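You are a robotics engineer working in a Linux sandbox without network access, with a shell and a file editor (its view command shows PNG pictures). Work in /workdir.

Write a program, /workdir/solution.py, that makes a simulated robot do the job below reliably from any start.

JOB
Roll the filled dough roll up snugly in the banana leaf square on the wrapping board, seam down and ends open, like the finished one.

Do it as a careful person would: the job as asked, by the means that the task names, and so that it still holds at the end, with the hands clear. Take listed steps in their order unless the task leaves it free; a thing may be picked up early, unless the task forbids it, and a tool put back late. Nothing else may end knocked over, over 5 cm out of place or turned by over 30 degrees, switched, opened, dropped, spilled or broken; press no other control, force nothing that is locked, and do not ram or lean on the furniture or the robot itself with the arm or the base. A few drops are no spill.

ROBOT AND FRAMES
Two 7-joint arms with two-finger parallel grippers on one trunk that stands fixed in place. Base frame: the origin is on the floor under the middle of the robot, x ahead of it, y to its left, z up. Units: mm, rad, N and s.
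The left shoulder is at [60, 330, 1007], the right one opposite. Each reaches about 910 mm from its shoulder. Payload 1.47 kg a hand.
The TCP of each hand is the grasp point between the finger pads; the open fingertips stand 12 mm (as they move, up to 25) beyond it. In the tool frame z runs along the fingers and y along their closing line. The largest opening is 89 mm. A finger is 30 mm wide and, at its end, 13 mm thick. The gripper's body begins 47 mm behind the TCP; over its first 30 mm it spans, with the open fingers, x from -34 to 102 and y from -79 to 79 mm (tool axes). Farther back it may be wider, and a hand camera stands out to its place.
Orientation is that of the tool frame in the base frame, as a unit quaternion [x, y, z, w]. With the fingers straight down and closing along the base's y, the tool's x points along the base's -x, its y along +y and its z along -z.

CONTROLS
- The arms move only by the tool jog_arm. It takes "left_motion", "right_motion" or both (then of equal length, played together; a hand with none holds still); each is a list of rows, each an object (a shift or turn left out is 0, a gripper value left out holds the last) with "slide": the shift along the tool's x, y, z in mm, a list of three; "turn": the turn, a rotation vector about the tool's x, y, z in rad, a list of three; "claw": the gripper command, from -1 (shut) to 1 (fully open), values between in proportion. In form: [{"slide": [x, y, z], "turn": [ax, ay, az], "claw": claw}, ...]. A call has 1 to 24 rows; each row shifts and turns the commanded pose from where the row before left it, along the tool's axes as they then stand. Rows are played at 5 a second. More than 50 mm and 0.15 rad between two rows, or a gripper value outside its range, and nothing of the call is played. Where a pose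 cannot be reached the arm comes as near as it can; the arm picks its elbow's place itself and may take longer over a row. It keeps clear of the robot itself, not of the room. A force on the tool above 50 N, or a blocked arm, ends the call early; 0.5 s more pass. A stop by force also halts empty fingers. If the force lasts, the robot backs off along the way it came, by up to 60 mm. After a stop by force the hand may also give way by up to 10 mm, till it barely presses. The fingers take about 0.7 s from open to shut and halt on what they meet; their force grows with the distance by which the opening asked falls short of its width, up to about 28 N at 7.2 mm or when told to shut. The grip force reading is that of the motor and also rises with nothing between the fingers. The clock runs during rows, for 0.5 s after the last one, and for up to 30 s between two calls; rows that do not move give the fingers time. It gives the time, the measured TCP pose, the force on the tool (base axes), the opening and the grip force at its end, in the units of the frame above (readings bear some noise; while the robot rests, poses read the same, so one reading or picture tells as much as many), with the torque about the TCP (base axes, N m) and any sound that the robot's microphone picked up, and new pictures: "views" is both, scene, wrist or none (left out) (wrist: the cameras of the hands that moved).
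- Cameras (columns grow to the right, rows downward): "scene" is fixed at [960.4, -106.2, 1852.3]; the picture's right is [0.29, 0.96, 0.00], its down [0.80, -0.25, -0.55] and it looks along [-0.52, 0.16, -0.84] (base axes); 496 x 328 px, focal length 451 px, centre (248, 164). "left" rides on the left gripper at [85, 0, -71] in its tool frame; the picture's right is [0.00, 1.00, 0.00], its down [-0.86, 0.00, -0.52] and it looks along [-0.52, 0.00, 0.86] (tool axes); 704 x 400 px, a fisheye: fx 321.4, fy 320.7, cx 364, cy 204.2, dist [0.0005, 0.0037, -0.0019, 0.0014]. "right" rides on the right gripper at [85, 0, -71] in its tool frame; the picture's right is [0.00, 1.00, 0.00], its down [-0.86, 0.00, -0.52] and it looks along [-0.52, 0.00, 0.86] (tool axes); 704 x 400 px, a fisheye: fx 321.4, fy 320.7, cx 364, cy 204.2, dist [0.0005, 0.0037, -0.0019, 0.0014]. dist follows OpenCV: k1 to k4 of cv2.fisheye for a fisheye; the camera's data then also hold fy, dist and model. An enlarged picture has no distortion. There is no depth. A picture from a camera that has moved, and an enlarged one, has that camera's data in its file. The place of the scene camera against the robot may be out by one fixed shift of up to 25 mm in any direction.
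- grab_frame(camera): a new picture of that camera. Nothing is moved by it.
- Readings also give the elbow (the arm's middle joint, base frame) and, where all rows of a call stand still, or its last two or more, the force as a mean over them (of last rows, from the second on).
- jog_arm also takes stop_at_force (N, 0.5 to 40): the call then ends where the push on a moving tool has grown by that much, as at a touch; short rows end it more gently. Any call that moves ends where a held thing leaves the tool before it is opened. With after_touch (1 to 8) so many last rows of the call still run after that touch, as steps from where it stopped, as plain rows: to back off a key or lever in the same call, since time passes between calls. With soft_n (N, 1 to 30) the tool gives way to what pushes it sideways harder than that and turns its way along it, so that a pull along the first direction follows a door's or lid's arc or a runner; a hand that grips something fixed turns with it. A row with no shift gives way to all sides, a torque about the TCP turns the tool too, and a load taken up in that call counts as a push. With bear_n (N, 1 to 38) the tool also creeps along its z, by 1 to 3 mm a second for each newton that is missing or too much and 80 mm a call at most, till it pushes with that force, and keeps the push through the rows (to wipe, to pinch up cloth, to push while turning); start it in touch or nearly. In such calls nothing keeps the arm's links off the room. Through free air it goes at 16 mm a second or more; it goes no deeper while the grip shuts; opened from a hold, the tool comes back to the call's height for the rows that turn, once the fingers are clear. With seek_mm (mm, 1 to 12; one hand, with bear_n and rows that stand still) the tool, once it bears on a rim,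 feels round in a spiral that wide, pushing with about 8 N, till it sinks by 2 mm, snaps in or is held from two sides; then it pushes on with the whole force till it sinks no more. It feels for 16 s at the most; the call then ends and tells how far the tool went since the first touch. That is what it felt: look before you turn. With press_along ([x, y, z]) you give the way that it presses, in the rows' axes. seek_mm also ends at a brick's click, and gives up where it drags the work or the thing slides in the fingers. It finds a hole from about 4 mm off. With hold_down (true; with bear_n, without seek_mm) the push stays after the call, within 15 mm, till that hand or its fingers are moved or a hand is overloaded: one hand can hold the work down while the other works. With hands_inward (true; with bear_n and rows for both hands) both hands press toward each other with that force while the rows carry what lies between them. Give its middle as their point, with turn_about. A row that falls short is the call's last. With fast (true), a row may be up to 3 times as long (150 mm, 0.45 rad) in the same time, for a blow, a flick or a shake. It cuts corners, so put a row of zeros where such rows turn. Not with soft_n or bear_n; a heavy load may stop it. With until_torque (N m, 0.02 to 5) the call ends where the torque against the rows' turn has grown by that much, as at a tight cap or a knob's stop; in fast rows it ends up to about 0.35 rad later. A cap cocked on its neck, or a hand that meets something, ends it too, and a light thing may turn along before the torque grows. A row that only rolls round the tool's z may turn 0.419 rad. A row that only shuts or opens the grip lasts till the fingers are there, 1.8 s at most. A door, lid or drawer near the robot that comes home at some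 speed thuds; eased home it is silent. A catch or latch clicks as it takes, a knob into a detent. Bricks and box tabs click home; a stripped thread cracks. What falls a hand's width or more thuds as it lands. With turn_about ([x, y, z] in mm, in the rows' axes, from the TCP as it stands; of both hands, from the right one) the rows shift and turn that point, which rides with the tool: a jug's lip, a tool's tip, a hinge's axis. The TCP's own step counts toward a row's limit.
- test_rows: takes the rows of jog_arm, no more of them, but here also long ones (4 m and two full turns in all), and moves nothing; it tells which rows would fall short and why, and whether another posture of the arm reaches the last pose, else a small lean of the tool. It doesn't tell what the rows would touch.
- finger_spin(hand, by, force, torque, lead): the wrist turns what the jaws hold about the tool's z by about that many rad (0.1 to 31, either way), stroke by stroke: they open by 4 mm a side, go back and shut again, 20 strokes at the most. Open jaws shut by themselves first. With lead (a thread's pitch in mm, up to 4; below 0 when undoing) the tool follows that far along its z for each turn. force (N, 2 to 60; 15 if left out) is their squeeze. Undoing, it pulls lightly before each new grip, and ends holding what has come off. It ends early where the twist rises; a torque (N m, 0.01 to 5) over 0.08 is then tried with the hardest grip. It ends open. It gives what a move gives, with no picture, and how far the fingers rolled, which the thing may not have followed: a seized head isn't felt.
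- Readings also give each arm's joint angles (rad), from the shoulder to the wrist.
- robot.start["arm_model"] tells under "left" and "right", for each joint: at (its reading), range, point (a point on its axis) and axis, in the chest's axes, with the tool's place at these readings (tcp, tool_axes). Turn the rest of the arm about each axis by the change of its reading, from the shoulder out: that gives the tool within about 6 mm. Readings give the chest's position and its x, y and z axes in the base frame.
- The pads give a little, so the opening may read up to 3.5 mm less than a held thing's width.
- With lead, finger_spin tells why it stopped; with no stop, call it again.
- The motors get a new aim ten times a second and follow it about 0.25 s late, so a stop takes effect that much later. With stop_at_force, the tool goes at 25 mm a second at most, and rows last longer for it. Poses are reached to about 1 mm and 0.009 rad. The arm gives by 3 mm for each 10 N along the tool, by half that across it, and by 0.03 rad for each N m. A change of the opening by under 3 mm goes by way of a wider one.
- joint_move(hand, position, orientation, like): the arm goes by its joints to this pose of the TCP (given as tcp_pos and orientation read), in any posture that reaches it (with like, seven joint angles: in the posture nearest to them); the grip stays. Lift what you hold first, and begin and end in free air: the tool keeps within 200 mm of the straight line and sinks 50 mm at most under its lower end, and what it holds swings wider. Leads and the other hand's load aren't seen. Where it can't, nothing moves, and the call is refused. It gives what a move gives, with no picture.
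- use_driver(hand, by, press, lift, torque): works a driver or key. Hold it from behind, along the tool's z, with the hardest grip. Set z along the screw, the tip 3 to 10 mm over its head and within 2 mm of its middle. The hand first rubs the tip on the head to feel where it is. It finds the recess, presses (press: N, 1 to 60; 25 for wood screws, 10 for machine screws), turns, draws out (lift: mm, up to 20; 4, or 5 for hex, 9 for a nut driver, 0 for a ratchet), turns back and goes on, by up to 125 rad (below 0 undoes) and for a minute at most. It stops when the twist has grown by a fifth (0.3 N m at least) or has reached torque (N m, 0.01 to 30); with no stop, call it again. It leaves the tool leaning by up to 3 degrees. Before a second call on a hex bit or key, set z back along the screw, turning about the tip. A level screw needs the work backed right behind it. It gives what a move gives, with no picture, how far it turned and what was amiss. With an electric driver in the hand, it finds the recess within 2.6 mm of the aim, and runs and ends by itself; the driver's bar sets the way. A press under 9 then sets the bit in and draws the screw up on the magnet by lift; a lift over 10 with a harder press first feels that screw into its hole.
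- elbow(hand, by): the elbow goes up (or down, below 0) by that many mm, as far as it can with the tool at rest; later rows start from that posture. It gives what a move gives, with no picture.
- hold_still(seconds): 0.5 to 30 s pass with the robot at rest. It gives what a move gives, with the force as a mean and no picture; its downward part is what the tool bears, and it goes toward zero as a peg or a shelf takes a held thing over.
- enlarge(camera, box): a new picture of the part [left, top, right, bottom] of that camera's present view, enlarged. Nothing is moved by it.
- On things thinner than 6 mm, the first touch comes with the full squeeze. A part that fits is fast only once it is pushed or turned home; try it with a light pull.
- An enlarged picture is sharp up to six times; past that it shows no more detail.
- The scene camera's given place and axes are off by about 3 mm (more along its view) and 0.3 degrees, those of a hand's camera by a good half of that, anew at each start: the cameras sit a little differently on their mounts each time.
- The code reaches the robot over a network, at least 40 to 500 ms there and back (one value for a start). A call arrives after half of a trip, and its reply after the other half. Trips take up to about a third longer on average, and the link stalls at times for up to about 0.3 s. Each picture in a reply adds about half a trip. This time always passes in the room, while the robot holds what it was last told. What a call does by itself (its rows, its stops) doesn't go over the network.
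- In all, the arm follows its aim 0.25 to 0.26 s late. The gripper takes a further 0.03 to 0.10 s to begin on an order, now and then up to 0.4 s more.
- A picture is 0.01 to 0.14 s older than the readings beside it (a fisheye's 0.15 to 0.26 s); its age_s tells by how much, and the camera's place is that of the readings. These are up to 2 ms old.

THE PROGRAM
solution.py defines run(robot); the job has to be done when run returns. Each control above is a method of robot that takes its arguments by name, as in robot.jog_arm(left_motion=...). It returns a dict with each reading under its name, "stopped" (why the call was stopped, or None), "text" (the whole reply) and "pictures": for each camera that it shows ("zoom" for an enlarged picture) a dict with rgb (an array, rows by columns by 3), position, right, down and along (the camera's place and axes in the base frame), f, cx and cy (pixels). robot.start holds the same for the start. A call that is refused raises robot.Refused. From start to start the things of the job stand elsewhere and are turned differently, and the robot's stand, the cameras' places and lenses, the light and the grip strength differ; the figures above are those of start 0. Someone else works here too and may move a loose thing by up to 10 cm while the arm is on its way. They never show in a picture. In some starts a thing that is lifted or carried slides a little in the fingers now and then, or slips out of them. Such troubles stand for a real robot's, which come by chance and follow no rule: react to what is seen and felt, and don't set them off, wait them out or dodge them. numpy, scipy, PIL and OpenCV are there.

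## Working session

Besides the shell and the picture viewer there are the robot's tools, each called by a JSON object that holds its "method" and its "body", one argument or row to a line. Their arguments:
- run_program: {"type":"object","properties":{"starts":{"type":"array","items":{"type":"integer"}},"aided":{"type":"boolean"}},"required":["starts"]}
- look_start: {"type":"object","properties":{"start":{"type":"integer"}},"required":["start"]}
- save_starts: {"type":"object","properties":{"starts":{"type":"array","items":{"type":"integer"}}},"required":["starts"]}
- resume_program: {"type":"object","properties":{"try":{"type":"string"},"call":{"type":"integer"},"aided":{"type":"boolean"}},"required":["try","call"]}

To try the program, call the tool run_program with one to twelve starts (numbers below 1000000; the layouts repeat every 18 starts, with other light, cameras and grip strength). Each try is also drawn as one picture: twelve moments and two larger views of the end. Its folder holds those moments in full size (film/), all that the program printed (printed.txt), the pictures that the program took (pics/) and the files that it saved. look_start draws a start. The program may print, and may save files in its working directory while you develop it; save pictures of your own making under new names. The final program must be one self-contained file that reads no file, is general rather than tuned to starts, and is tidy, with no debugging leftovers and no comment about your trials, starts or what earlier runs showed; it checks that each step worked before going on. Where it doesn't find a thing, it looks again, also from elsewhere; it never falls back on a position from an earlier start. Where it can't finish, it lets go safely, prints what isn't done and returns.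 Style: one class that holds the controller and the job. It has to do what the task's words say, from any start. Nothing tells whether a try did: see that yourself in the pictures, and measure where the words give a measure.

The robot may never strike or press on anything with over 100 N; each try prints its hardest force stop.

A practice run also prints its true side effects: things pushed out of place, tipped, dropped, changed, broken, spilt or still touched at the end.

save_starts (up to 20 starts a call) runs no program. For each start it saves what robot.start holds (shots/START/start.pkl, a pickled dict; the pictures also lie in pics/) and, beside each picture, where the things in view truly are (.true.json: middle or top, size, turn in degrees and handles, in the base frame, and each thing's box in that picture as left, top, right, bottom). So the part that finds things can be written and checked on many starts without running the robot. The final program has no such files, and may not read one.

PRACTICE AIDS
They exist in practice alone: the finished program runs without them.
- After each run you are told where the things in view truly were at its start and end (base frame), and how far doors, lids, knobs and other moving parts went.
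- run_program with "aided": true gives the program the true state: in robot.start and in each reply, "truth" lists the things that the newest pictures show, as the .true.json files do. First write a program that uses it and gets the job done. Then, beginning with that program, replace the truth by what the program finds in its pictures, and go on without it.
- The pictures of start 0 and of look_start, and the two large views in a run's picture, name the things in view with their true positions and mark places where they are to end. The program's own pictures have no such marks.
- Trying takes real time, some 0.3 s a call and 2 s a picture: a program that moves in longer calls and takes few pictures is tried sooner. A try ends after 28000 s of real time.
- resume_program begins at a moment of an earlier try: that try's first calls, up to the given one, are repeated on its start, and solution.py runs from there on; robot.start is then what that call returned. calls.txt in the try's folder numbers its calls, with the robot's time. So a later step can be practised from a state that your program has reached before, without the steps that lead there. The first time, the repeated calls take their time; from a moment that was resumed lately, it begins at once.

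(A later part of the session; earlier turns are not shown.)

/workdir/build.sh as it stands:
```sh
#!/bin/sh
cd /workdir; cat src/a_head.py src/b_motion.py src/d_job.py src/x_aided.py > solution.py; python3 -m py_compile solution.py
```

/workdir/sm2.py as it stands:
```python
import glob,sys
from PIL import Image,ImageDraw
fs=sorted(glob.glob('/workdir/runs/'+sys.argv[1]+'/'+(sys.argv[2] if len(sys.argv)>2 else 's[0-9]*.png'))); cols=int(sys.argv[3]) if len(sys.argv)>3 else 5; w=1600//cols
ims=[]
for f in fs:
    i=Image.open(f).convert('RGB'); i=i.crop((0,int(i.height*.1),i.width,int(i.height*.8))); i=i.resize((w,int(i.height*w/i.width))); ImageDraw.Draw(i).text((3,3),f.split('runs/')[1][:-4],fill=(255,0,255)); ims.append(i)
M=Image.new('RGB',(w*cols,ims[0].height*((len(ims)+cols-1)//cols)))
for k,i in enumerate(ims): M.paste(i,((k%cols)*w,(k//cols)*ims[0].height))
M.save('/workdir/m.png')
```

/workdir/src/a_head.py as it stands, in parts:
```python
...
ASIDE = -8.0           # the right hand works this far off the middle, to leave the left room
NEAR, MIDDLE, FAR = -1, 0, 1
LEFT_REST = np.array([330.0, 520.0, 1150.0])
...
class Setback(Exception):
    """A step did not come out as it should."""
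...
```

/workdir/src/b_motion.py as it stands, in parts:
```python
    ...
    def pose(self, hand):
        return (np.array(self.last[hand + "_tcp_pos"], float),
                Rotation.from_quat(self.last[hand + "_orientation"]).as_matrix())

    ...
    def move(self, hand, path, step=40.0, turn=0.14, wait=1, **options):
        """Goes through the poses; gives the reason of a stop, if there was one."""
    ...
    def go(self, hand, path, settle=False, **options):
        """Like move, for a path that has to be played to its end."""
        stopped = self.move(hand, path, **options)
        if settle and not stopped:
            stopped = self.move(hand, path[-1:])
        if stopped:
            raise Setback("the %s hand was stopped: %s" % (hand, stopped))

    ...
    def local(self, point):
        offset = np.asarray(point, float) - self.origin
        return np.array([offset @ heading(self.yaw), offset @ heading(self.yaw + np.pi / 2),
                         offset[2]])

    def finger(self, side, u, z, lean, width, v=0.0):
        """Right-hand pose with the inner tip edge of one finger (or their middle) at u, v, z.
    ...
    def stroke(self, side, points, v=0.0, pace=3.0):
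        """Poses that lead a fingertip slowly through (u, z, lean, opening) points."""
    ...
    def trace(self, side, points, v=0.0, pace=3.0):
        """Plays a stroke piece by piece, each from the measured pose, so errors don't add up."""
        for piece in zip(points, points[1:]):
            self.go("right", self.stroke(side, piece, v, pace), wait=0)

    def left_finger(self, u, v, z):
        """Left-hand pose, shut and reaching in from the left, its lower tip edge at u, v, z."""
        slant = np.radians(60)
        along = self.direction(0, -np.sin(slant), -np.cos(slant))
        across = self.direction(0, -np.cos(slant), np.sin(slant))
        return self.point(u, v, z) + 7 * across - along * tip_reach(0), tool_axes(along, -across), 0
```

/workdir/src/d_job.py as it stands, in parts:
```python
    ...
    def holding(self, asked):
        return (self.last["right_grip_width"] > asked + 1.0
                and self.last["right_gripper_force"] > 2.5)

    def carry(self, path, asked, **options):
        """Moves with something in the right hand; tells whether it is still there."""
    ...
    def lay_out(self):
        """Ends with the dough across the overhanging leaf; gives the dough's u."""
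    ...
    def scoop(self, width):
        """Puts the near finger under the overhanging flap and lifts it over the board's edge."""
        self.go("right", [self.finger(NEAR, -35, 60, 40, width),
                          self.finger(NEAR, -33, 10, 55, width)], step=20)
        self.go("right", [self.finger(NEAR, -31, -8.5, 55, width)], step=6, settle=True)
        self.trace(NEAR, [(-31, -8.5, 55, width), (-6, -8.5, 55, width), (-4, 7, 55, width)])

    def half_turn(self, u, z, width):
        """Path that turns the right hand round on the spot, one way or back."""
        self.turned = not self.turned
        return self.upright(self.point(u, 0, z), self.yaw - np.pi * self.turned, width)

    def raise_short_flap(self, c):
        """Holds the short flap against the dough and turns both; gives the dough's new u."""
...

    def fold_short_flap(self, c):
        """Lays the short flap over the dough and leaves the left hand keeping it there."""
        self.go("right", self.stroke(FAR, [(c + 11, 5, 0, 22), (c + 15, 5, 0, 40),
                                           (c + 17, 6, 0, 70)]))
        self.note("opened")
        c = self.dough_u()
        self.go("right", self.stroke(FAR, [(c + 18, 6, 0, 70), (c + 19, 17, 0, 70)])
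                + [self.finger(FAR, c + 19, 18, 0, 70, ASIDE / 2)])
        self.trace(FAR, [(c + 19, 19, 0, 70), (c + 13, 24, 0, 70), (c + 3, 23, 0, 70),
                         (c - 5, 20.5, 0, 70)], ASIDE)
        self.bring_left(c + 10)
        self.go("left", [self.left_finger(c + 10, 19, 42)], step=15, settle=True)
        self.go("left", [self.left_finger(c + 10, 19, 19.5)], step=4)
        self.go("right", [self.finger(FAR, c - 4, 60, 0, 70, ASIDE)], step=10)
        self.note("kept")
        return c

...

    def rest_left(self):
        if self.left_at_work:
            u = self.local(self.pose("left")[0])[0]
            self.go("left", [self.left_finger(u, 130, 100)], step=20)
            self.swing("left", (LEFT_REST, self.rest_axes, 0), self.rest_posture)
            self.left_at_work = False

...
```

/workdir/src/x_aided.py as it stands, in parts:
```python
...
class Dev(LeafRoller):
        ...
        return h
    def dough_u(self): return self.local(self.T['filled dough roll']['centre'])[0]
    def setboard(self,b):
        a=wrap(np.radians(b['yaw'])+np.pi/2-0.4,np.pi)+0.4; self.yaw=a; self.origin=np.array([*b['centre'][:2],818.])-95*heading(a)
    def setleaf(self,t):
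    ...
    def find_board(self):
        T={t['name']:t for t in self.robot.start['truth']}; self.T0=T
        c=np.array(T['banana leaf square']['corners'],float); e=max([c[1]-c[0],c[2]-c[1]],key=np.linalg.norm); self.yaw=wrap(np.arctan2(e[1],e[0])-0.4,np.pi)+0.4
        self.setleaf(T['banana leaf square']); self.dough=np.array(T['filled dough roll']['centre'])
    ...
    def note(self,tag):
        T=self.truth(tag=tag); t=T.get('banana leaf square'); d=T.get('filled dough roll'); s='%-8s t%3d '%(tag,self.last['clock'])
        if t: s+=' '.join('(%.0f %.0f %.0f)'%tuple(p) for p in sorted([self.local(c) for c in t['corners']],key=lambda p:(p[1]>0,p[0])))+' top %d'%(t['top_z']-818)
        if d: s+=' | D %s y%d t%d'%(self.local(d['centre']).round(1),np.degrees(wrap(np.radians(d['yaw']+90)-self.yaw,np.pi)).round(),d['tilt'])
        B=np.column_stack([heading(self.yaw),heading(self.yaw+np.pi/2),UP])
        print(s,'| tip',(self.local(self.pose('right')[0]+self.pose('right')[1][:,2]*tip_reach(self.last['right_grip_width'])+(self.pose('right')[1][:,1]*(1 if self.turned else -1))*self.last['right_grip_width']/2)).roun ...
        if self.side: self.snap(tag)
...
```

{"method": "resume_program", "body": {
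  "try": "040_start6",
  "call": 50,
  "aided": true
}}

```text
start 6: the program ran to its end; ended at 348 s after 42 calls; force stops 0; side effects: none; picture: runs/044_start6/film.png
truly, at the start (base frame, mm): banana leaf square middle [628.0, -74.0, 818.0]; filled dough roll middle [356.0, 176.0, 808.0], turned -162.0 degrees; blue saucer middle [435.0, 74.0, 808.0], turned 135.0 degrees; wrapping board middle [630.0, -72.0, 809.0], turned -47.0 degrees; starch tub lid middle [693.0, 127.0, 897.0], turned 135.0 degrees; steel mixing bowl middle [615.0, 332.0, 845.0], turned 135.0 degrees; starch tub middle [693.0, 127.0, 850.0], turned 135.0 degrees; finished leaf roll middle [781.0, -272.0, 815.0], turned -53.0 degrees; white saucer middle [781.0, -272.0, 808.0], turned 135.0 degrees
truly, at the end (base frame, mm): banana leaf square middle [607.0, -98.0, 826.0]; filled dough roll middle [625.0, -83.0, 827.0], turned 131.0 degrees; wrapping board middle [630.0, -72.0, 809.0], turned -47.0 degrees; blue saucer middle [435.0, 74.0, 808.0], turned 135.0 degrees; starch tub lid middle [693.0, 127.0, 897.0], turned 135.0 degrees; starch tub middle [693.0, 127.0, 850.0], turned 135.0 degrees; finished leaf roll middle [781.0, -272.0, 815.0], turned -53.0 degrees; white saucer middle [781.0, -272.0, 808.0], turned 135.0 degrees; steel mixing bowl middle [615.0, 332.0, 845.0], turned 135.0 degrees; bean tub lid middle [788.0, 244.0, 897.0], turned 135.0 degrees; bean tub middle [788.0, 244.0, 850.0], turned 135.0 degrees
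fold     t159 (-6 -52 0) (96 -59 9) (1 63 0) (100 56 6) top 21 | D [83.1 -0.1  9. ] y0 t7 | tip [ 2.5 -0.4 16.7] w 70.0 Fz -0.6 -0.1
free1    t164 (-6 -52 0) (96 -59 8) (0 62 0) (104 56 8) top 45 | D [83.1 -0.1  9. ] y0 t7 | tip [50.6 -1.1 59.1] w 70.0 Fz -0.3 0.8
fold     t235 (-6 -53 0) (93 -58 15) (1 63 0) (99 56 9) top 19 | D [81.7 -0.1  9. ] y-1 t19 | tip [-4.6  0.1 14.8] w 70.9 Fz 5.8 0.1
free1    t239 (-6 -53 0) (96 -59 9) (1 63 0) (104 56 9) top 36 | D [83.1 -0.1  9. ] y-1 t7 | tip [48.7  0.1 56.1] w 70.4 Fz -0.3 0.1
fold     t310 (-4 -53 0) (92 -59 10) (3 62 0) (97 55 15) top 20 | D [81.  -0.9 10. ] y-2 t26 | tip [-6.2 -0.6 14.8] w 70.9 Fz 5.5 -0.8
free1    t315 (-4 -53 0) (98 -59 9) (3 62 0) (105 55 9) top 35 | D [83.8 -0.8  9. ] y-2 t0 | tip [50.8 -0.4 55.3] w 70.5 Fz -0.4 0.0
later    t347 (-4 -53 0) (98 -59 9) (3 62 0) (105 55 9) top 35 | D [83.8 -0.8  9. ] y-2 t0 | tip [50.7 -0.3 55.4] w 70.5 Fz -0.5 0.6
```

```bash
cd /workdir; python3 sm2.py '044*' 's*.png' 4
```

```text
(no output)
```

View /workdir/m.png

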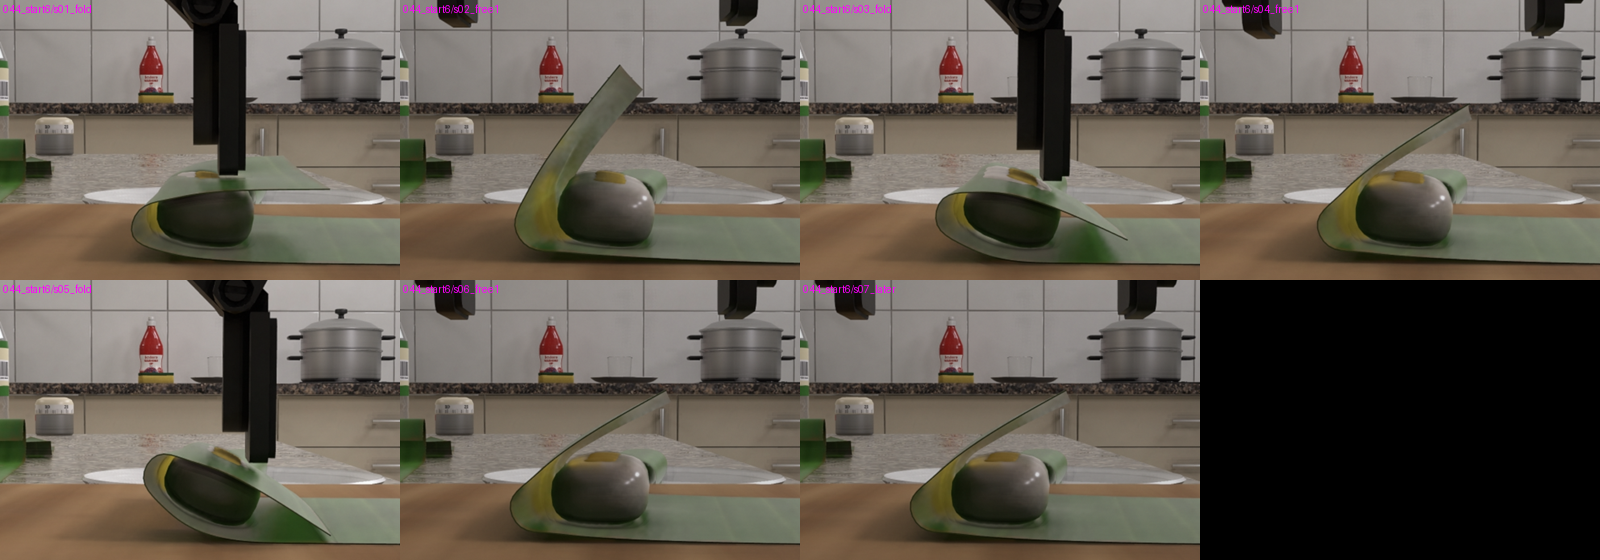

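```bash
cd /workdir/runs; for r in 037_start0 037_start10 038_start10 038_start3 039_start3 039_start6 040_start3 040_start6 041_start6 042_start6 043_start6 044_start6; do echo $r $(stat -c %y $r/solution.py | cut -c12-19) $(stat -c %y $r/film.png | cut -c12-19) first $(stat -c %y $(ls -tr $r/k*.pkl | head -1) | cut -c12-19) last $(stat -c %y $(ls -tr $r/k*.pkl | tail -1) | cut -c12-19) $(tail -1 $r/calls.txt); done; nproc; uptime
```

```text
037_start0 13:26:52 00:00:00 first 13:26:58 last 13:34:48 109 192.3 s enlarge
037_start10 13:26:52 00:00:00 first 13:26:59 last 13:33:57 112 175.5 s enlarge
038_start10 13:37:34 00:00:00 first 13:37:41 last 13:44:49 120 179.5 s enlarge
038_start3 13:37:34 00:00:00 first 13:37:41 last 13:42:58 110 167.7 s grab_frame
039_start3 13:47:48 00:00:00 first 13:47:55 last 13:55:06 116 184.2 s enlarge
039_start6 13:47:49 00:00:00 first 13:47:55 last 13:55:08 149 223.5 s enlarge
040_start3 13:58:30 00:00:00 first 13:58:38 last 14:06:10 130 195.6 s enlarge
040_start6 13:58:30 00:00:00 first 13:58:38 last 14:06:38 132 193.9 s enlarge
041_start6 14:11:41 00:00:00 first 14:16:23 last 14:17:55 77 140.3 s enlarge
042_start6 14:19:04 00:00:00 first 14:20:12 last 14:21:58 78 144.7 s enlarge
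043_start6 14:22:37 00:00:00 first 14:23:59 last 14:27:01 75 149.1 s enlarge
044_start6 14:28:06 00:00:00 first 14:33:00 last 14:42:18 92 347.5 s enlarge
2
 14:44:05 up  4:41,  0 users,  load average: 0.33, 0.09, 0.02
```

```bash
cd /workdir; cp src/d_job.py xp/d_job_040.py; python3 - <<'E'
s=open('src/d_job.py').read()
a=s.index('    def fold_short_flap'); 
s=s[:a]+'''    def let_set(self):
        """The leaf keeps a bend only once it has been held in it for a while."""
        self.last = self.robot.hold_still(seconds=SETTING_TIME)

    def fold_short_flap(self, c):
        """Lays the short flap over the dough and holds it till it stays there."""
        self.go("right", self.stroke(FAR, [(c + 11, 5, 0, 22), (c + 15, 5, 0, 40),
                                           (c + 17, 6, 0, 70)]))
        self.note("opened")
        c = self.dough_u()
        self.trace(FAR, [(c + 17, 6, 0, 70), (c + 16, 17, 0, 70), (c + 11, 21, 0, 70),
                         (c + 3, 19.5, 0, 70), (c - 5, 18.5, 0, 70), (c - 16, 17.5, 0, 70)])
        self.move("right", [self.finger(FAR, c - 18, 12, 0, 70)], step=1, stop_at_force=2.5)
        self.let_set()
        self.note("folded")
        self.go("right", [self.finger(FAR, c - 18, 35, 0, 70), self.finger(FAR, c - 10, 70, 0, 70)],
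                step=8)
        self.go("right", self.half_turn(c - 40, 80, 80))
        self.note("kept")
        return self.dough_u()

    def roll_long_flap(self, c):
        """Rolls the long flap over the short one, wipes it tight and holds it till it stays."""
        self.scoop(80)
        self.trace(NEAR, [(-4, 7, 55, 80), (c - 45, 10, 55, 80), (c - 35, 28, 45, 80),
                          (c - 25, 42, 35, 80), (c - 10, 45, 25, 80)])
        self.note("over")
        self.trace(NEAR, [(c - 10, 45, 25, 80), (c + 2, 34, 20, 80)])
        self.note("on")
        self.trace(NEAR, [(c + 2, 34, 20, 80), (c + 16, 23, 15, 80), (c + 27, 16, 10, 80)])
        self.let_set()
        self.note("wiped")
        self.go("right", [self.finger(NEAR, c + 27, 40, 10, 80), self.finger(NEAR, c + 10, 70, 0, 80)],
                step=8)
        self.go("right", self.half_turn(c, 75, 60))
        self.note("let")
        return self.dough_u()

    def grip_roll(self, c):
        """The far finger draws the free end down; the roll ends in the jaws."""
        self.go("right", [self.finger(FAR, c + 8, 50, 0, 60)], step=10)
        self.trace(FAR, [(c + 8, 50, 0, 60), (c + 8, 28, 0, 60), (c + 17, 20, 0, 60),
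                         (c + 19, 10, 0, 56)])
        self.note("low")
        self.trace(FAR, [(c + 19, 10, 0, 56), (c + 17, 7, 0, 34), (c + 12, 6.5, 0, 24)], pace=2.0)
        if not self.holding(24):
            raise Setback("the fingers missed the roll")
        self.note("gripped")

    def set_on_seam(self, c):
        """Lifts the roll till its free end hangs, and lays it down on that end."""
        held = (self.carry([self.finger(MIDDLE, c + 1, 20, 0, 24),
                            self.finger(MIDDLE, c + 15, 42, 0, 24)], 24, step=6)
                and self.carry(self.half_turn(c + 15, 42, 24), 24)
                and self.carry([self.finger(NEAR, c + 25, 32, 55, 24)], 24, step=6, turn=0.1))
        if not held:
            raise Setback("the roll slipped from the fingers")
        self.note("hanging")
        self.trace(NEAR, [(c + 25, 32, 55, 24), (c + 25, 20, 55, 24), (c + 15, 13, 45, 24)])
        self.note("trailing")
        self.trace(NEAR, [(c + 15, 13, 45, 24), (c + 5, 10, 20, 24),
            (c - 2, 9, 0, 24), (c - 10, 8.5, 0, 24), (c - 12, 7, 0, 24)])
        self.let_set()
        self.note("down")
        self.go("right", [self.finger(MIDDLE, c, 7, 0, 30), self.finger(MIDDLE, c, 7, 0, 46)],
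                wait=3)
        self.go("right", [self.finger(MIDDLE, c, 70, 0, 46)], step=8)
        self.note("end")

    def work(self):
        self.go("left", [(LEFT_REST, self.rest_axes, None)])
        self.find_board()
        c = self.lay_out()
        self.side_view()
        c = self.raise_short_flap(c)
        c = self.fold_short_flap(c)
        c = self.roll_long_flap(c)
        self.grip_roll(c)
        self.set_on_seam(c)
'''
open('src/d_job.py','w').write(s)
s=open('src/a_head.py').read()
s=s.replace("NEAR, MIDDLE, FAR =","SETTING_TIME = 22.0\nNEAR, MIDDLE, FAR =")
open('src/a_head.py','w').write(s)
s=open('src/x_aided.py').read()
s=s.replace('''    def rest_left(self):
        u=self.local(self.pose('left')[0])[0]
        self.go("left", [self.left_finger(u, 130, 100)], step=20)
''','''    def side_view(self):
''')
s=s.replace("def dough_u(self): return self.local(self.T['filled dough roll']['centre'])[0]","""def dough_u(self):
        if 'filled dough roll' in self.T: self.c=self.local(self.T['filled dough roll']['centre'])[0]
        return self.c""")
open('src/x_aided.py','w').write(s)
E
./build.sh
```

```text
(no output)
```

{"method": "run_program", "body": {
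  "starts": [0,3,6,10,13,17],
  "aided": true
}}

```text
start 0: the program ran to its end; ended at 219 s after 104 calls; force stops 0; side effects: dough roll is still touched; picture: runs/045_start0/film.png
truly, at the start (base frame, mm): banana leaf square middle [597.0, 21.0, 818.0]; filled dough roll middle [439.0, 258.0, 813.0], turned -118.0 degrees; blue saucer middle [428.0, 241.0, 808.0], turned 124.0 degrees; starch tub lid middle [658.0, 233.0, 897.0], turned 135.0 degrees; starch tub middle [658.0, 233.0, 850.0], turned 135.0 degrees; steel mixing bowl middle [580.0, 438.0, 845.0], turned 135.0 degrees; wrapping board middle [599.0, 23.0, 809.0], turned -45.0 degrees; bean tub lid middle [753.0, 350.0, 897.0], turned 135.0 degrees
truly, at the end (base frame, mm): banana leaf square middle [598.0, 14.0, 820.0]; filled dough roll middle [582.0, 5.0, 827.0], turned 135.0 degrees; wrapping board middle [599.0, 23.0, 809.0], turned -45.0 degrees; blue saucer middle [428.0, 241.0, 808.0], turned 124.0 degrees; starch tub lid middle [658.0, 233.0, 897.0], turned 135.0 degrees; starch tub middle [658.0, 233.0, 850.0], turned 135.0 degrees; finished leaf roll middle [746.0, -166.0, 815.0], turned -53.0 degrees; white saucer middle [746.0, -166.0, 808.0], turned 135.0 degrees; steel mixing bowl middle [580.0, 438.0, 845.0], turned 135.0 degrees; bean tub lid middle [753.0, 350.0, 897.0], turned 135.0 degrees; bean tub middle [753.0, 350.0, 850.0], turned 135.0 degrees
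survey leaf [17.  -0.4  0. ] 0.4 dough [74.5 -0.7  9. ] 1
survey leaf [-20.8  -0.4   0. ] -0.1 dough [36.3 -0.7  9. ] 0
clamped  t 78 (21 -57 48) (131 -58 0) (20 59 46) (132 57 0) top 48 | D [37.  -0.7  9. ] y1 t5 | tip [23.5 -0.2  5. ] w 25.6 Fz 0.6 -0.6
turned   t 93 (-20 -64 -1) (89 -62 47) (-22 52 -2) (87 53 24) top 49 | D [71.7  0.   9. ] y2 t4 | tip [59.5 -0.6  4.9] w 25.6 Fz 1.9 -0.2
opened   t 97 (-23 -61 -2) (94 -62 46) (-23 54 -2) (93 54 46) top 46 | D [70.3  0.   9. ] y1 t9 | tip [20.1  0.1  5.8] w 69.7 Fz 0.3 -0.2
folded   t131 (-23 -61 -2) (84 -62 13) (-22 54 -2) (84 53 11) top 19 | D [69.5  0.7  9. ] y0 t13 | tip [-18.    1.5  13.8] w 69.7 Fz 0.3 -0.2
kept     t141 (-23 -61 -2) (124 -62 14) (-22 54 -2) (125 53 15) top 16 | D [70.3  0.   9. ] y0 t8 | tip [-10.6   0.9  79.5] w 79.3 Fz -0.6 0.5
over     t163 (29 -62 16) (125 -62 14) (31 54 17) (125 54 15) top 47 | D [70.3  0.   9. ] y0 t8 | tip [60.3 -1.  45. ] w 79.3 Fz 0.4 0.2
on       t167 (31 -62 18) (125 -62 14) (30 54 15) (125 54 15) top 34 | D [70.3  0.   9. ] y0 t8 | tip [72.4  1.7 35. ] w 79.3 Fz 0.9 0.4
wiped    t194 (-23 -61 -2) (125 -62 14) (-22 54 -2) (125 54 15) top 16 | D [70.3  0.   9. ] y0 t8 | tip [96.8 -1.2 15.3] w 79.3 Fz -0.2 0.5
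let      t205 (-23 -61 -2) (125 -62 14) (-22 54 -2) (125 54 15) top 16 | D [70.3  0.   9. ] y0 t8 | tip [38.7 -0.4 77.8] w 59.7 Fz 0.0 -0.1
low      t213 (-23 -61 -2) (125 -62 14) (-22 54 -2) (125 54 15) top 16 | D [70.3  0.   9. ] y0 t8 | tip [33.6  1.1  9.7] w 56.5 Fz 0.2 -0.2
   hold? False 24 24.7 2.5 None t 218.5
SETBACK the fingers missed the roll
fail     t218 (-9 -57 0) (140 -66 11) (-1 59 0) (147 49 10) top 12 | D [70.3  0.   9. ] y0 t8 | tip [59.   1.3  6.9] w 24.7 Fz 2.5 -0.5

start 3: the program ran to its end; ended at 286 s after 185 calls; force stops 1, the hardest at 71 N; side effects: dough roll on the floor; leaf square on the floor; leaf board is still touched; picture: runs/045_start3/film.png
truly, at the start (base frame, mm): banana leaf square middle [662.0, -61.0, 818.0]; filled dough roll middle [514.0, 119.0, 813.0], turned 112.0 degrees; blue saucer middle [489.0, 130.0, 808.0], turned 115.0 degrees; wrapping board middle [664.0, -59.0, 809.0], turned -44.0 degrees; starch tub lid middle [728.0, 163.0, 897.0], turned 135.0 degrees
truly, at the end (base frame, mm): banana leaf square middle [592.0, -155.0, 21.0]; filled dough roll middle [577.0, -221.0, 8.0], turned 39.0 degrees; wrapping board middle [656.0, -66.0, 809.0], turned -44.0 degrees; white saucer middle [817.0, -237.0, 808.0], turned 135.0 degrees; finished leaf roll middle [817.0, -237.0, 815.0], turned -53.0 degrees; blue saucer middle [489.0, 130.0, 808.0], turned 115.0 degrees; starch tub middle [728.0, 163.0, 850.0], turned 135.0 degrees; starch tub lid middle [728.0, 163.0, 897.0], turned 135.0 degrees
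survey leaf [17.2 -0.1  0. ] 0.1 dough [76.6  0.3  9. ] 1
survey leaf [-19.3  -1.2   0. ] 0.1 dough [40.5  0.2  9. ] 1
survey leaf [-52.3   1.9   0. ] -1.4 dough [36.3 -1.1  9. ] -1
SETBACK the right hand was stopped: stopped in row 12 (right hand): the force on the tool passed its limit at 71 N (the readings are from after the stop); the commanded pose is now the measured one
fail     t285 (-72 -47 -774) (5 -81 -761) (-67 47 -780) (7 38 -794) top -751 | D [ -82.  -50. -810.] y83 t7 | tip [ -57.8  -31.1 -104.2] w 43.9 Fz -1.7 -1.1

start 6: the program ran to its end; ended at 277 s after 138 calls; force stops 0; side effects: none; picture: runs/045_start6/film.png
truly, at the start (base frame, mm): banana leaf square middle [628.0, -74.0, 818.0]; filled dough roll middle [356.0, 176.0, 808.0], turned -162.0 degrees; blue saucer middle [435.0, 74.0, 808.0], turned 135.0 degrees; wrapping board middle [630.0, -72.0, 809.0], turned -47.0 degrees; starch tub lid middle [693.0, 127.0, 897.0], turned 135.0 degrees; steel mixing bowl middle [615.0, 332.0, 845.0], turned 135.0 degrees; starch tub middle [693.0, 127.0, 850.0], turned 135.0 degrees; finished leaf roll middle [781.0, -272.0, 815.0], turned -53.0 degrees; white saucer middle [781.0, -272.0, 808.0], turned 135.0 degrees
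truly, at the end (base frame, mm): banana leaf square middle [603.0, -97.0, 821.0]; filled dough roll middle [615.0, -87.0, 827.0], turned -47.0 degrees; blue saucer middle [435.0, 74.0, 808.0], turned 135.0 degrees; wrapping board middle [630.0, -72.0, 809.0], turned -47.0 degrees; starch tub lid middle [693.0, 127.0, 897.0], turned 135.0 degrees; starch tub middle [693.0, 127.0, 850.0], turned 135.0 degrees; finished leaf roll middle [781.0, -272.0, 815.0], turned -53.0 degrees; white saucer middle [781.0, -272.0, 808.0], turned 135.0 degrees; steel mixing bowl middle [615.0, 332.0, 845.0], turned 135.0 degrees; bean tub lid middle [788.0, 244.0, 897.0], turned 135.0 degrees; bean tub middle [788.0, 244.0, 850.0], turned 135.0 degrees
   hold? False 22 21.9 0.1 None t 19.3
The dough is not in the hand; looking for it again.
survey leaf [16.8 -0.3  0. ] 0.1 dough [75.2  0.7  9. ] 2
survey leaf [-20.9  -0.5   0. ] 0.5 dough [37.7  0.1  9. ] 2
clamped  t 94 (21 -58 31) (128 -60 0) (20 57 47) (130 55 0) top 50 | D [37.7 -1.4  9. ] y2 t3 | tip [24.  -0.4  4.5] w 25.8 Fz -0.6 -0.2
turned   t107 (-22 -52 -1) (89 -60 48) (-15 63 0) (89 55 20) top 51 | D [72.3  0.5  9. ] y0 t1 | tip [59.6  0.2  5.6] w 25.2 Fz 0.0 0.3
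opened   t111 (-25 -52 -2) (92 -62 44) (-17 62 -1) (91 53 51) top 51 | D [69.5  0.4  9. ] y0 t1 | tip [18.5 -0.9  6.9] w 70.5 Fz -0.4 -0.1
folded   t143 (-21 -52 -1) (88 -59 9) (-14 62 0) (87 56 8) top 17 | D [73.8  0.6  9. ] y-1 t2 | tip [-17.8   0.2  14.5] w 70.5 Fz 0.4 0.6
kept     t153 (-21 -52 -1) (125 -61 17) (-14 62 0) (133 53 16) top 17 | D [73.8  0.6  9. ] y0 t2 | tip [-10.3   0.8  81.8] w 80.4 Fz 0.1 -1.3
over     t172 (31 -55 16) (126 -62 16) (33 60 18) (133 53 16) top 46 | D [73.8  0.6  9. ] y0 t2 | tip [63.1 -0.4 45.5] w 80.4 Fz -0.1 -0.6
on       t174 (33 -55 17) (126 -62 16) (36 59 12) (133 53 16) top 32 | D [73.8  0.6  9. ] y0 t2 | tip [75.  -0.4 33.7] w 80.4 Fz -0.6 -0.2
wiped    t201 (44 -56 15) (126 -62 15) (45 59 16) (133 53 16) top 27 | D [73.8  0.6  9. ] y0 t2 | tip [100.3   0.3  15.3] w 80.4 Fz -0.4 1.0
let      t211 (-21 -52 -1) (125 -61 17) (-14 62 0) (133 53 16) top 18 | D [73.8  0.6  9. ] y0 t2 | tip [44.2  0.4 74.4] w 59.7 Fz 1.0 0.1
low      t219 (-21 -52 -1) (125 -61 17) (-14 62 0) (133 53 16) top 18 | D [73.8  0.6  9. ] y0 t2 | tip [36.9  1.1 10.8] w 56.0 Fz 0.2 1.0
gripped  t224 (-19 -54 -1) (128 -61 16) (-14 60 0) (133 54 15) top 16 | D [73.8  0.6  9. ] y0 t2 | tip [60.8 -0.4  6.3] w 25.8 Fz -0.4 -0.7
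hanging  t238 (-19 -54 -1) (129 -60 9) (-13 61 0) (136 54 3) top 9 | D [102.8  -0.6  43. ] y0 t57 | tip [97.8  0.6 31.5] w 25.8 Fz -0.1 0.1
trailing t242 (-19 -54 -1) (129 -60 10) (-13 61 0) (136 54 3) top 10 | D [95.8 -2.2 24. ] y0 t47 | tip [88.6 -0.8 13.3] w 25.8 Fz 0.0 -0.1
down     t271 (-19 -54 -1) (128 -61 12) (-14 60 0) (134 54 12) top 13 | D [73.1 -1.6  9. ] y0 t2 | tip [61.1 -0.5  7. ] w 25.8 Fz 0.1 0.3
end      t277 (-19 -54 -1) (127 -61 17) (-14 60 0) (133 54 15) top 17 | D [73.8 -0.9  9. ] y0 t3 | tip [51.6  1.2 71.6] w 46.0 Fz 0.8 -0.5

start 10: the program ran to its end; ended at 233 s after 142 calls; force stops 0; side effects: none; picture: runs/045_start10/film.png
truly, at the start (base frame, mm): banana leaf square middle [435.0, -150.0, 818.0]; filled dough roll middle [384.0, 150.0, 813.0], turned 57.0 degrees; wrapping board middle [438.0, -150.0, 809.0], turned -106.0 degrees; blue saucer middle [406.0, 137.0, 808.0], turned 89.0 degrees; finished leaf roll middle [410.0, -395.0, 815.0], turned -98.0 degrees; starch tub lid middle [630.0, -50.0, 897.0], turned 90.0 degrees; white saucer middle [410.0, -395.0, 808.0], turned 90.0 degrees; starch tub middle [630.0, -50.0, 850.0], turned 90.0 degrees
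truly, at the end (base frame, mm): banana leaf square middle [392.0, -144.0, 819.0]; filled dough roll middle [436.0, -151.0, 827.0], turned -81.0 degrees; wrapping board middle [438.0, -150.0, 809.0], turned -106.0 degrees; blue saucer middle [406.0, 137.0, 808.0], turned 89.0 degrees; starch tub lid middle [630.0, -50.0, 897.0], turned 90.0 degrees; starch tub middle [630.0, -50.0, 850.0], turned 90.0 degrees; finished leaf roll middle [410.0, -395.0, 815.0], turned -98.0 degrees; white saucer middle [410.0, -395.0, 808.0], turned 90.0 degrees; steel mixing bowl middle [720.0, 150.0, 845.0], turned 90.0 degrees; bean tub middle [780.0, -35.0, 850.0], turned 90.0 degrees; soup spoon middle [885.0, 110.0, 809.0], turned 94.0 degrees
survey leaf [18.7 -0.6  0. ] 0.5 dough [73.2 -0.   9. ] 0
survey leaf [18.9 -1.5  0. ] 1.5 dough [78.2  0.4  9. ] 1
survey leaf [-20.9  -2.    0. ] -0.3 dough [39.2 -1.4  9. ] 0
survey leaf [-19.6  -3.2   0. ] 0.5 dough [38.8 -3.6  9. ] 0
clamped  t103 (24 -57 48) (135 -58 0) (24 57 49) (136 58 0) top 49 | D [40.1 -0.7 11. ] y-1 t11 | tip [26.5 -0.4  4.7] w 25.7 Fz -0.4 -0.3
turned   t115 (-24 -62 -3) (86 -59 50) (-25 53 -3) (86 55 49) top 50 | D [70.8  0.9 13. ] y0 t17 | tip [58.9  0.6  5.9] w 24.2 Fz 0.3 0.0
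opened   t119 (-26 -62 -4) (91 -60 43) (-26 53 -4) (90 55 42) top 43 | D [71.8  1.1  9. ] y0 t6 | tip [19.   0.2  7. ] w 70.1 Fz 0.1 -0.7
folded   t150 (-24 -62 -3) (84 -61 10) (-24 54 -3) (85 55 14) top 19 | D [72.1  0.2  9. ] y0 t15 | tip [-17.6  -0.6  12.9] w 70.1 Fz 1.6 0.7
kept     t159 (-24 -62 -3) (124 -60 13) (-24 54 -3) (122 55 14) top 14 | D [73.   0.4  9. ] y0 t5 | tip [-7.9  1.5 79.6] w 79.9 Fz -0.6 -0.5
over     t177 (30 -61 19) (125 -60 13) (30 54 19) (122 55 15) top 48 | D [73.   0.4  9. ] y0 t5 | tip [62.4  0.9 46.6] w 79.9 Fz 0.0 0.0
on       t180 (31 -61 12) (125 -60 13) (33 53 15) (122 55 15) top 33 | D [73.   0.4  9. ] y0 t5 | tip [74.7 -1.1 33.8] w 79.9 Fz 0.2 0.1
wiped    t206 (-24 -62 -3) (125 -60 13) (-25 53 -3) (122 55 14) top 14 | D [73.   0.4  9. ] y0 t5 | tip [99.6 -1.1 15.7] w 79.9 Fz -0.2 -0.3
let      t216 (-24 -62 -3) (125 -60 13) (-25 53 -3) (122 55 14) top 14 | D [73.   0.4  9. ] y0 t5 | tip [43.  -0.6 74.8] w 60.2 Fz 0.0 0.1
low      t223 (-24 -62 -3) (125 -60 13) (-25 53 -3) (122 55 14) top 14 | D [73.   0.4  9. ] y0 t5 | tip [34.4  0.5  9.5] w 56.8 Fz -0.9 -0.6
gripped  t227 (-25 -62 -3) (124 -60 13) (-25 53 -4) (121 55 14) top 14 | D [72.1  0.2  9. ] y0 t5 | tip [59.4  0.6  6.8] w 25.1 Fz -0.5 -0.2
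   hold? False 24 27.1 0.6 stopped in row 6 (right hand): the held thing left the tool; the commanded pose is now the measured one t 233.2
SETBACK the roll slipped from the fingers
fail     t233 (-25 -62 -3) (125 -60 3) (-26 53 -4) (123 55 6) top 6 | D [93.4  2.1  9. ] y25 t5 | tip [100.3   5.3  42.4] w 27.1 Fz -0.1 -0.8

start 13: the program ran to its end; ended at 289 s after 146 calls; force stops 0; side effects: dough roll is still touched; picture: runs/045_start13/film.png
truly, at the start (base frame, mm): banana leaf square middle [607.0, -158.0, 818.0]; filled dough roll middle [445.0, 24.0, 813.0], turned 174.0 degrees; blue saucer middle [440.0, 69.0, 808.0], turned 112.0 degrees; starch tub lid middle [693.0, 57.0, 897.0], turned 135.0 degrees; steel mixing bowl middle [615.0, 262.0, 845.0], turned 135.0 degrees; starch tub middle [693.0, 57.0, 850.0], turned 135.0 degrees; wrapping board middle [609.0, -156.0, 809.0], turned -51.0 degrees
truly, at the end (base frame, mm): banana leaf square middle [571.0, -177.0, 821.0]; filled dough roll middle [587.0, -162.0, 826.0], turned 128.0 degrees; wrapping board middle [609.0, -156.0, 809.0], turned -51.0 degrees; blue saucer middle [447.0, 77.0, 808.0], turned 108.0 degrees; starch tub lid middle [693.0, 57.0, 897.0], turned 135.0 degrees; starch tub middle [693.0, 57.0, 850.0], turned 135.0 degrees; finished leaf roll middle [781.0, -343.0, 815.0], turned -53.0 degrees; white saucer middle [781.0, -343.0, 808.0], turned 135.0 degrees; steel mixing bowl middle [615.0, 262.0, 845.0], turned 135.0 degrees; bean tub lid middle [788.0, 173.0, 897.0], turned 135.0 degrees; bean tub middle [788.0, 173.0, 850.0], turned 135.0 degrees
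   hold? False 22 22.1 0.0 stopped in row 8 (right hand): the held thing left the tool; the commanded pose is now the measured one t 24.7
The dough is not in the hand; looking for it again.
   hold? False 22 21.7 0.0 None t 43.8
The dough is not in the hand; looking for it again.
survey leaf [80.7  6.2  0. ] -22.8 dough [75.2 -0.7  8. ] 0
survey leaf [80.7  6.2  0. ] -22.8 dough [135.  -15.7   8. ] -24
survey leaf [-19.2   8.3   0. ] -0.2 dough [38.7  8.3  8. ] -2
clamped  t150 (21 -58 28) (132 -61 0) (21 56 44) (134 54 0) top 47 | D [38.8 -1.4 10. ] y-1 t160 | tip [26.2 -0.5  4.5] w 24.9 Fz -0.2 0.8
turned   t165 (-24 -56 -3) (88 -60 45) (-22 59 -2) (88 55 23) top 48 | D [71.3  0.6 10. ] y-1 t160 | tip [59.3 -0.4  5.1] w 24.9 Fz 0.2 -0.2
opened   t169 (-26 -56 -3) (90 -59 43) (-22 59 -2) (91 55 44) top 44 | D [72.7  0.7  8. ] y-1 t174 | tip [19.2 -0.8  6.6] w 69.6 Fz -0.1 -0.2
folded   t202 (-24 -56 -2) (85 -60 14) (-20 59 -1) (86 55 10) top 18 | D [72.7  0.7  8. ] y0 t165 | tip [-14.8  -0.4  14.1] w 69.6 Fz 0.3 0.7
kept     t212 (-24 -56 -2) (122 -61 18) (-20 59 -1) (126 54 19) top 19 | D [74.1  0.9  8. ] y0 t176 | tip [-7.1 -1.8 79.9] w 79.6 Fz -0.2 -0.8
over     t233 (31 -58 18) (122 -60 18) (33 56 18) (125 55 20) top 46 | D [74.1  0.9  8. ] y0 t176 | tip [64.5 -0.2 45.4] w 79.6 Fz 0.5 0.2
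on       t236 (33 -58 12) (122 -60 18) (34 56 12) (125 55 20) top 32 | D [74.1  0.9  8. ] y0 t176 | tip [76.4 -0.  33.3] w 79.6 Fz -0.5 0.0
wiped    t264 (-23 -57 -2) (122 -60 18) (-21 58 -1) (125 55 20) top 20 | D [74.1  0.9  8. ] y0 t176 | tip [102.    0.3  15.7] w 79.6 Fz -0.5 0.3
let      t274 (-23 -57 -2) (122 -60 18) (-21 58 -1) (125 55 20) top 20 | D [74.1  0.9  8. ] y0 t176 | tip [44.1 -1.  75.1] w 59.5 Fz -0.1 0.0
low      t283 (-23 -57 -2) (122 -60 18) (-21 58 -1) (125 55 19) top 19 | D [74.1  0.9  8. ] y0 t176 | tip [36.7  0.2  9.8] w 55.9 Fz 0.1 0.2
   hold? False 24 24.9 1.4 None t 287.8
SETBACK the fingers missed the roll
fail     t287 (-24 -56 -2) (122 -60 18) (-21 58 -1) (125 55 19) top 19 | D [74.1  0.9  8. ] y-1 t175 | tip [61.2 -0.2  6.8] w 24.9 Fz -0.7 0.4

start 17: the program ran to its end; ended at 196 s after 108 calls; force stops 0; side effects: dough roll is still touched; picture: runs/045_start17/film.png
truly, at the start (base frame, mm): banana leaf square middle [532.0, -34.0, 818.0]; filled dough roll middle [369.0, 200.0, 813.0], turned -43.0 degrees; wrapping board middle [534.0, -32.0, 809.0], turned -45.0 degrees; blue saucer middle [369.0, 200.0, 808.0], turned 137.0 degrees; finished leaf roll middle [710.0, -202.0, 815.0], turned -53.0 degrees; white saucer middle [711.0, -202.0, 808.0], turned 135.0 degrees; starch tub lid middle [622.0, 198.0, 897.0], turned 135.0 degrees; starch tub middle [622.0, 198.0, 850.0], turned 135.0 degrees; steel mixing bowl middle [544.0, 403.0, 845.0], turned 135.0 degrees
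truly, at the end (base frame, mm): banana leaf square middle [501.0, -64.0, 821.0]; filled dough roll middle [527.0, -39.0, 863.0], turned -164.0 degrees; wrapping board middle [534.0, -32.0, 809.0], turned -45.0 degrees; blue saucer middle [369.0, 200.0, 808.0], turned 137.0 degrees; starch tub lid middle [622.0, 198.0, 897.0], turned 135.0 degrees; starch tub middle [622.0, 198.0, 850.0], turned 135.0 degrees; finished leaf roll middle [710.0, -202.0, 815.0], turned -53.0 degrees; white saucer middle [711.0, -202.0, 808.0], turned 135.0 degrees; steel mixing bowl middle [544.0, 403.0, 845.0], turned 135.0 degrees; bean tub lid middle [718.0, 315.0, 897.0], turned 135.0 degrees; bean tub middle [718.0, 315.0, 850.0], turned 135.0 degrees
survey leaf [16.8  0.4  0. ] 0.0 dough [75.2  1.4  9. ] 1
survey leaf [-19.4   1.1   0. ] -0.4 dough [38.4  1.4  9. ] 1
clamped  t 67 (24 -58 28) (134 -60 0) (24 57 45) (135 55 0) top 47 | D [39.8  0.   9. ] y1 t6 | tip [26.3 -0.2  4.5] w 25.6 Fz 0.9 1.0
turned   t 80 (-22 -59 -2) (88 -59 46) (-23 56 -2) (87 56 28) top 47 | D [71.7  0.7  9. ] y2 t4 | tip [59.3 -0.2  5.2] w 25.6 Fz 0.7 0.4
opened   t 83 (-25 -59 -4) (94 -59 42) (-25 56 -4) (92 55 44) top 44 | D [71.  0.  9.] y2 t5 | tip [19.5  0.5  5.4] w 70.2 Fz -0.8 -0.8
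folded   t114 (-26 -57 -4) (83 -59 9) (-24 58 -3) (79 57 7) top 19 | D [67.4  0.7  9. ] y2 t12 | tip [-16.6  -0.2  15.8] w 70.2 Fz 0.8 0.1
kept     t123 (-26 -57 -4) (116 -59 25) (-25 57 -3) (116 56 26) top 27 | D [67.4  0.7  9. ] y2 t10 | tip [-9.1  0.3 79.8] w 80.2 Fz 0.5 0.6
over     t140 (27 -58 17) (115 -59 27) (28 57 17) (116 56 28) top 46 | D [70.3  0.7  9. ] y2 t6 | tip [56.8  0.1 44.8] w 80.2 Fz 0.1 0.1
on       t143 (29 -58 17) (115 -59 27) (31 57 13) (116 56 28) top 32 | D [70.3  0.7  9. ] y2 t6 | tip [69.8 -1.6 33.6] w 80.2 Fz 0.1 -0.3
wiped    t169 (38 -58 14) (115 -59 27) (38 57 13) (116 56 28) top 29 | D [70.3  0.7  9. ] y2 t6 | tip [93.   0.4 16.9] w 80.2 Fz -0.1 0.1
let      t178 (-26 -57 -4) (115 -59 27) (-25 57 -3) (116 56 28) top 29 | D [70.3  0.7  9. ] y2 t6 | tip [35.5  0.1 74.8] w 59.9 Fz -0.4 0.4
low      t185 (-26 -57 -4) (120 -59 19) (-25 57 -3) (120 56 21) top 21 | D [70.3  0.7  9. ] y2 t6 | tip [33.8 -0.4  9.5] w 55.7 Fz 0.6 -0.5
gripped  t189 (-27 -57 -4) (118 -59 22) (-24 58 -3) (118 56 24) top 24 | D [70.3  0.7  9. ] y1 t6 | tip [57.6  0.8  6.6] w 25.5 Fz 0.1 -0.8
   hold? False 24 25.5 2.3 None t 195.9
SETBACK the roll slipped from the fingers
fail     t195 (-26 -57 -4) (120 -59 16) (-24 58 -3) (122 55 17) top 18 | D [85.1 -1.4 45. ] y61 t6 | tip [91.6 10.4 42.6] w 25.5 Fz -1.2 0.6
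```

```bash
cd /workdir; ls -d runs/045*
```

```text
runs/045_start0
runs/045_start10
runs/045_start13
runs/045_start17
runs/045_start3
runs/045_start6
```

```bash
cd /workdir; python3 - <<'E'
import glob
from PIL import Image,ImageDraw
fs=[]
for r in ['045_start0','045_start6','045_start17']:
    for t in ['turned','opened','folded','kept']: fs+=glob.glob('runs/%s/s*_%s.png'%(r,t))
w=400; M=Image.new('RGB',(w*4,280*3))
for k,f in enumerate(fs):
    i=Image.open(f).convert('RGB'); i=i.crop((0,int(i.height*.1),i.width,int(i.height*.8))).resize((w,280)); ImageDraw.Draw(i).text((3,3),f[5:-4],fill=(255,0,255)); M.paste(i,(k%4*w,k//4*280))
M.save('m.png')
E
```

```text
(no output)
```

View /workdir/m.png

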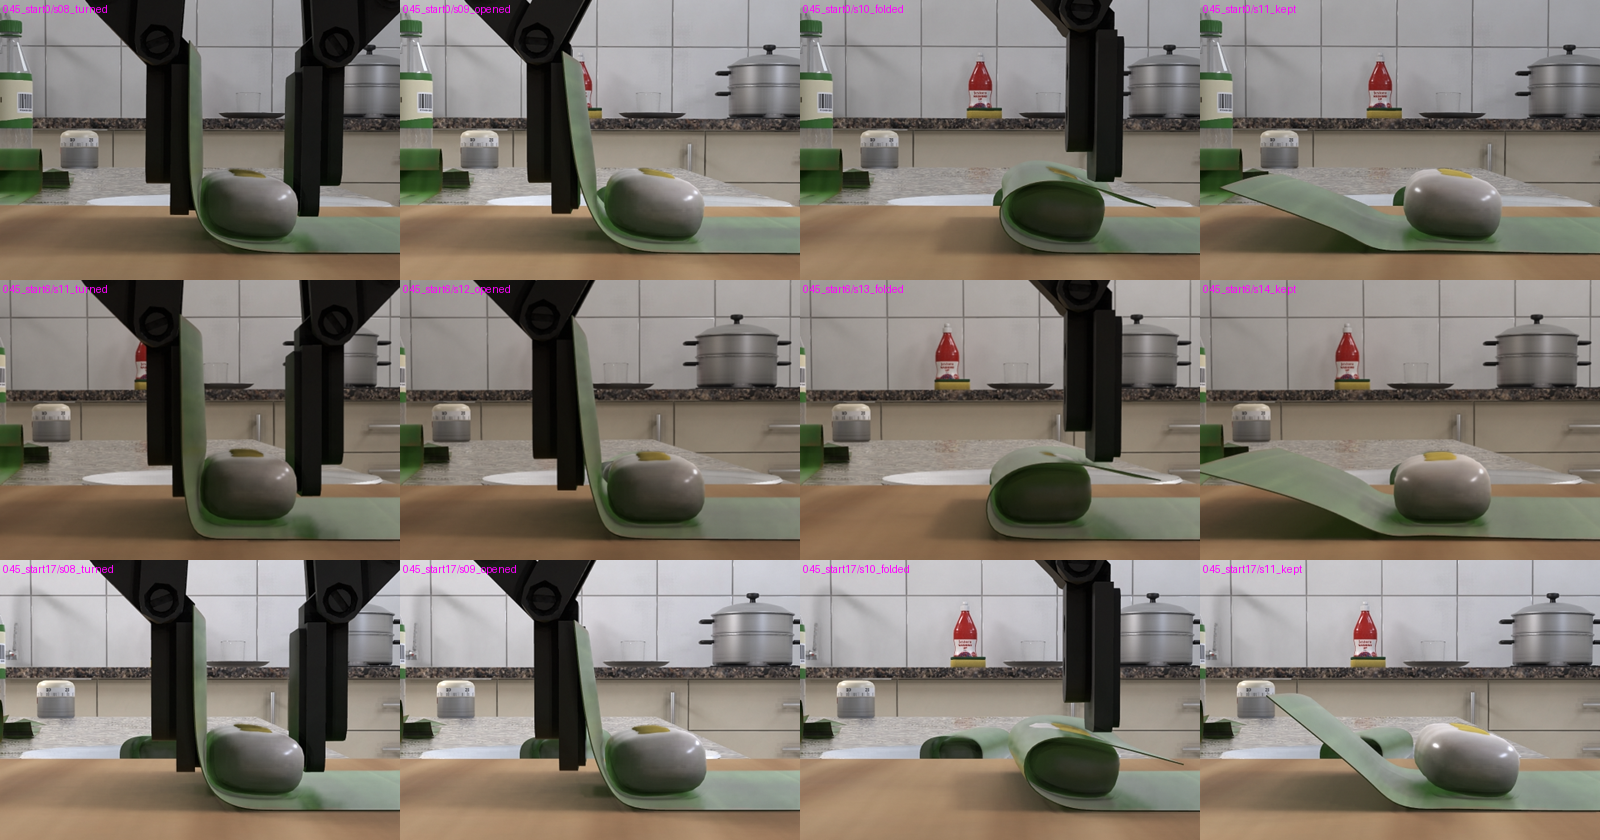

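```bash
cd /workdir; python3 - <<'E'
import glob
from PIL import Image,ImageDraw
fs=['runs/041_start6/s02_free0.png','runs/042_start6/s01_fold.png','runs/042_start6/s02_free1.png','runs/043_start6/s02_fold30.png','runs/043_start6/s03_free1.png','runs/045_start6/s13_folded.png']
M=Image.new('RGB',(1600,1000))
for k,f in enumerate(fs):
    i=Image.open(f).convert('RGB'); x=200 if k<5 else 300; i=i.crop((x,280,x+266,530)).resize((532,500),Image.LANCZOS); ImageDraw.Draw(i).text((3,3),f[5:-4],fill=(255,0,255)); M.paste(i,(k%3*533,k//3*500))
M.save('m.png')
E
```

```text
(no output)
```

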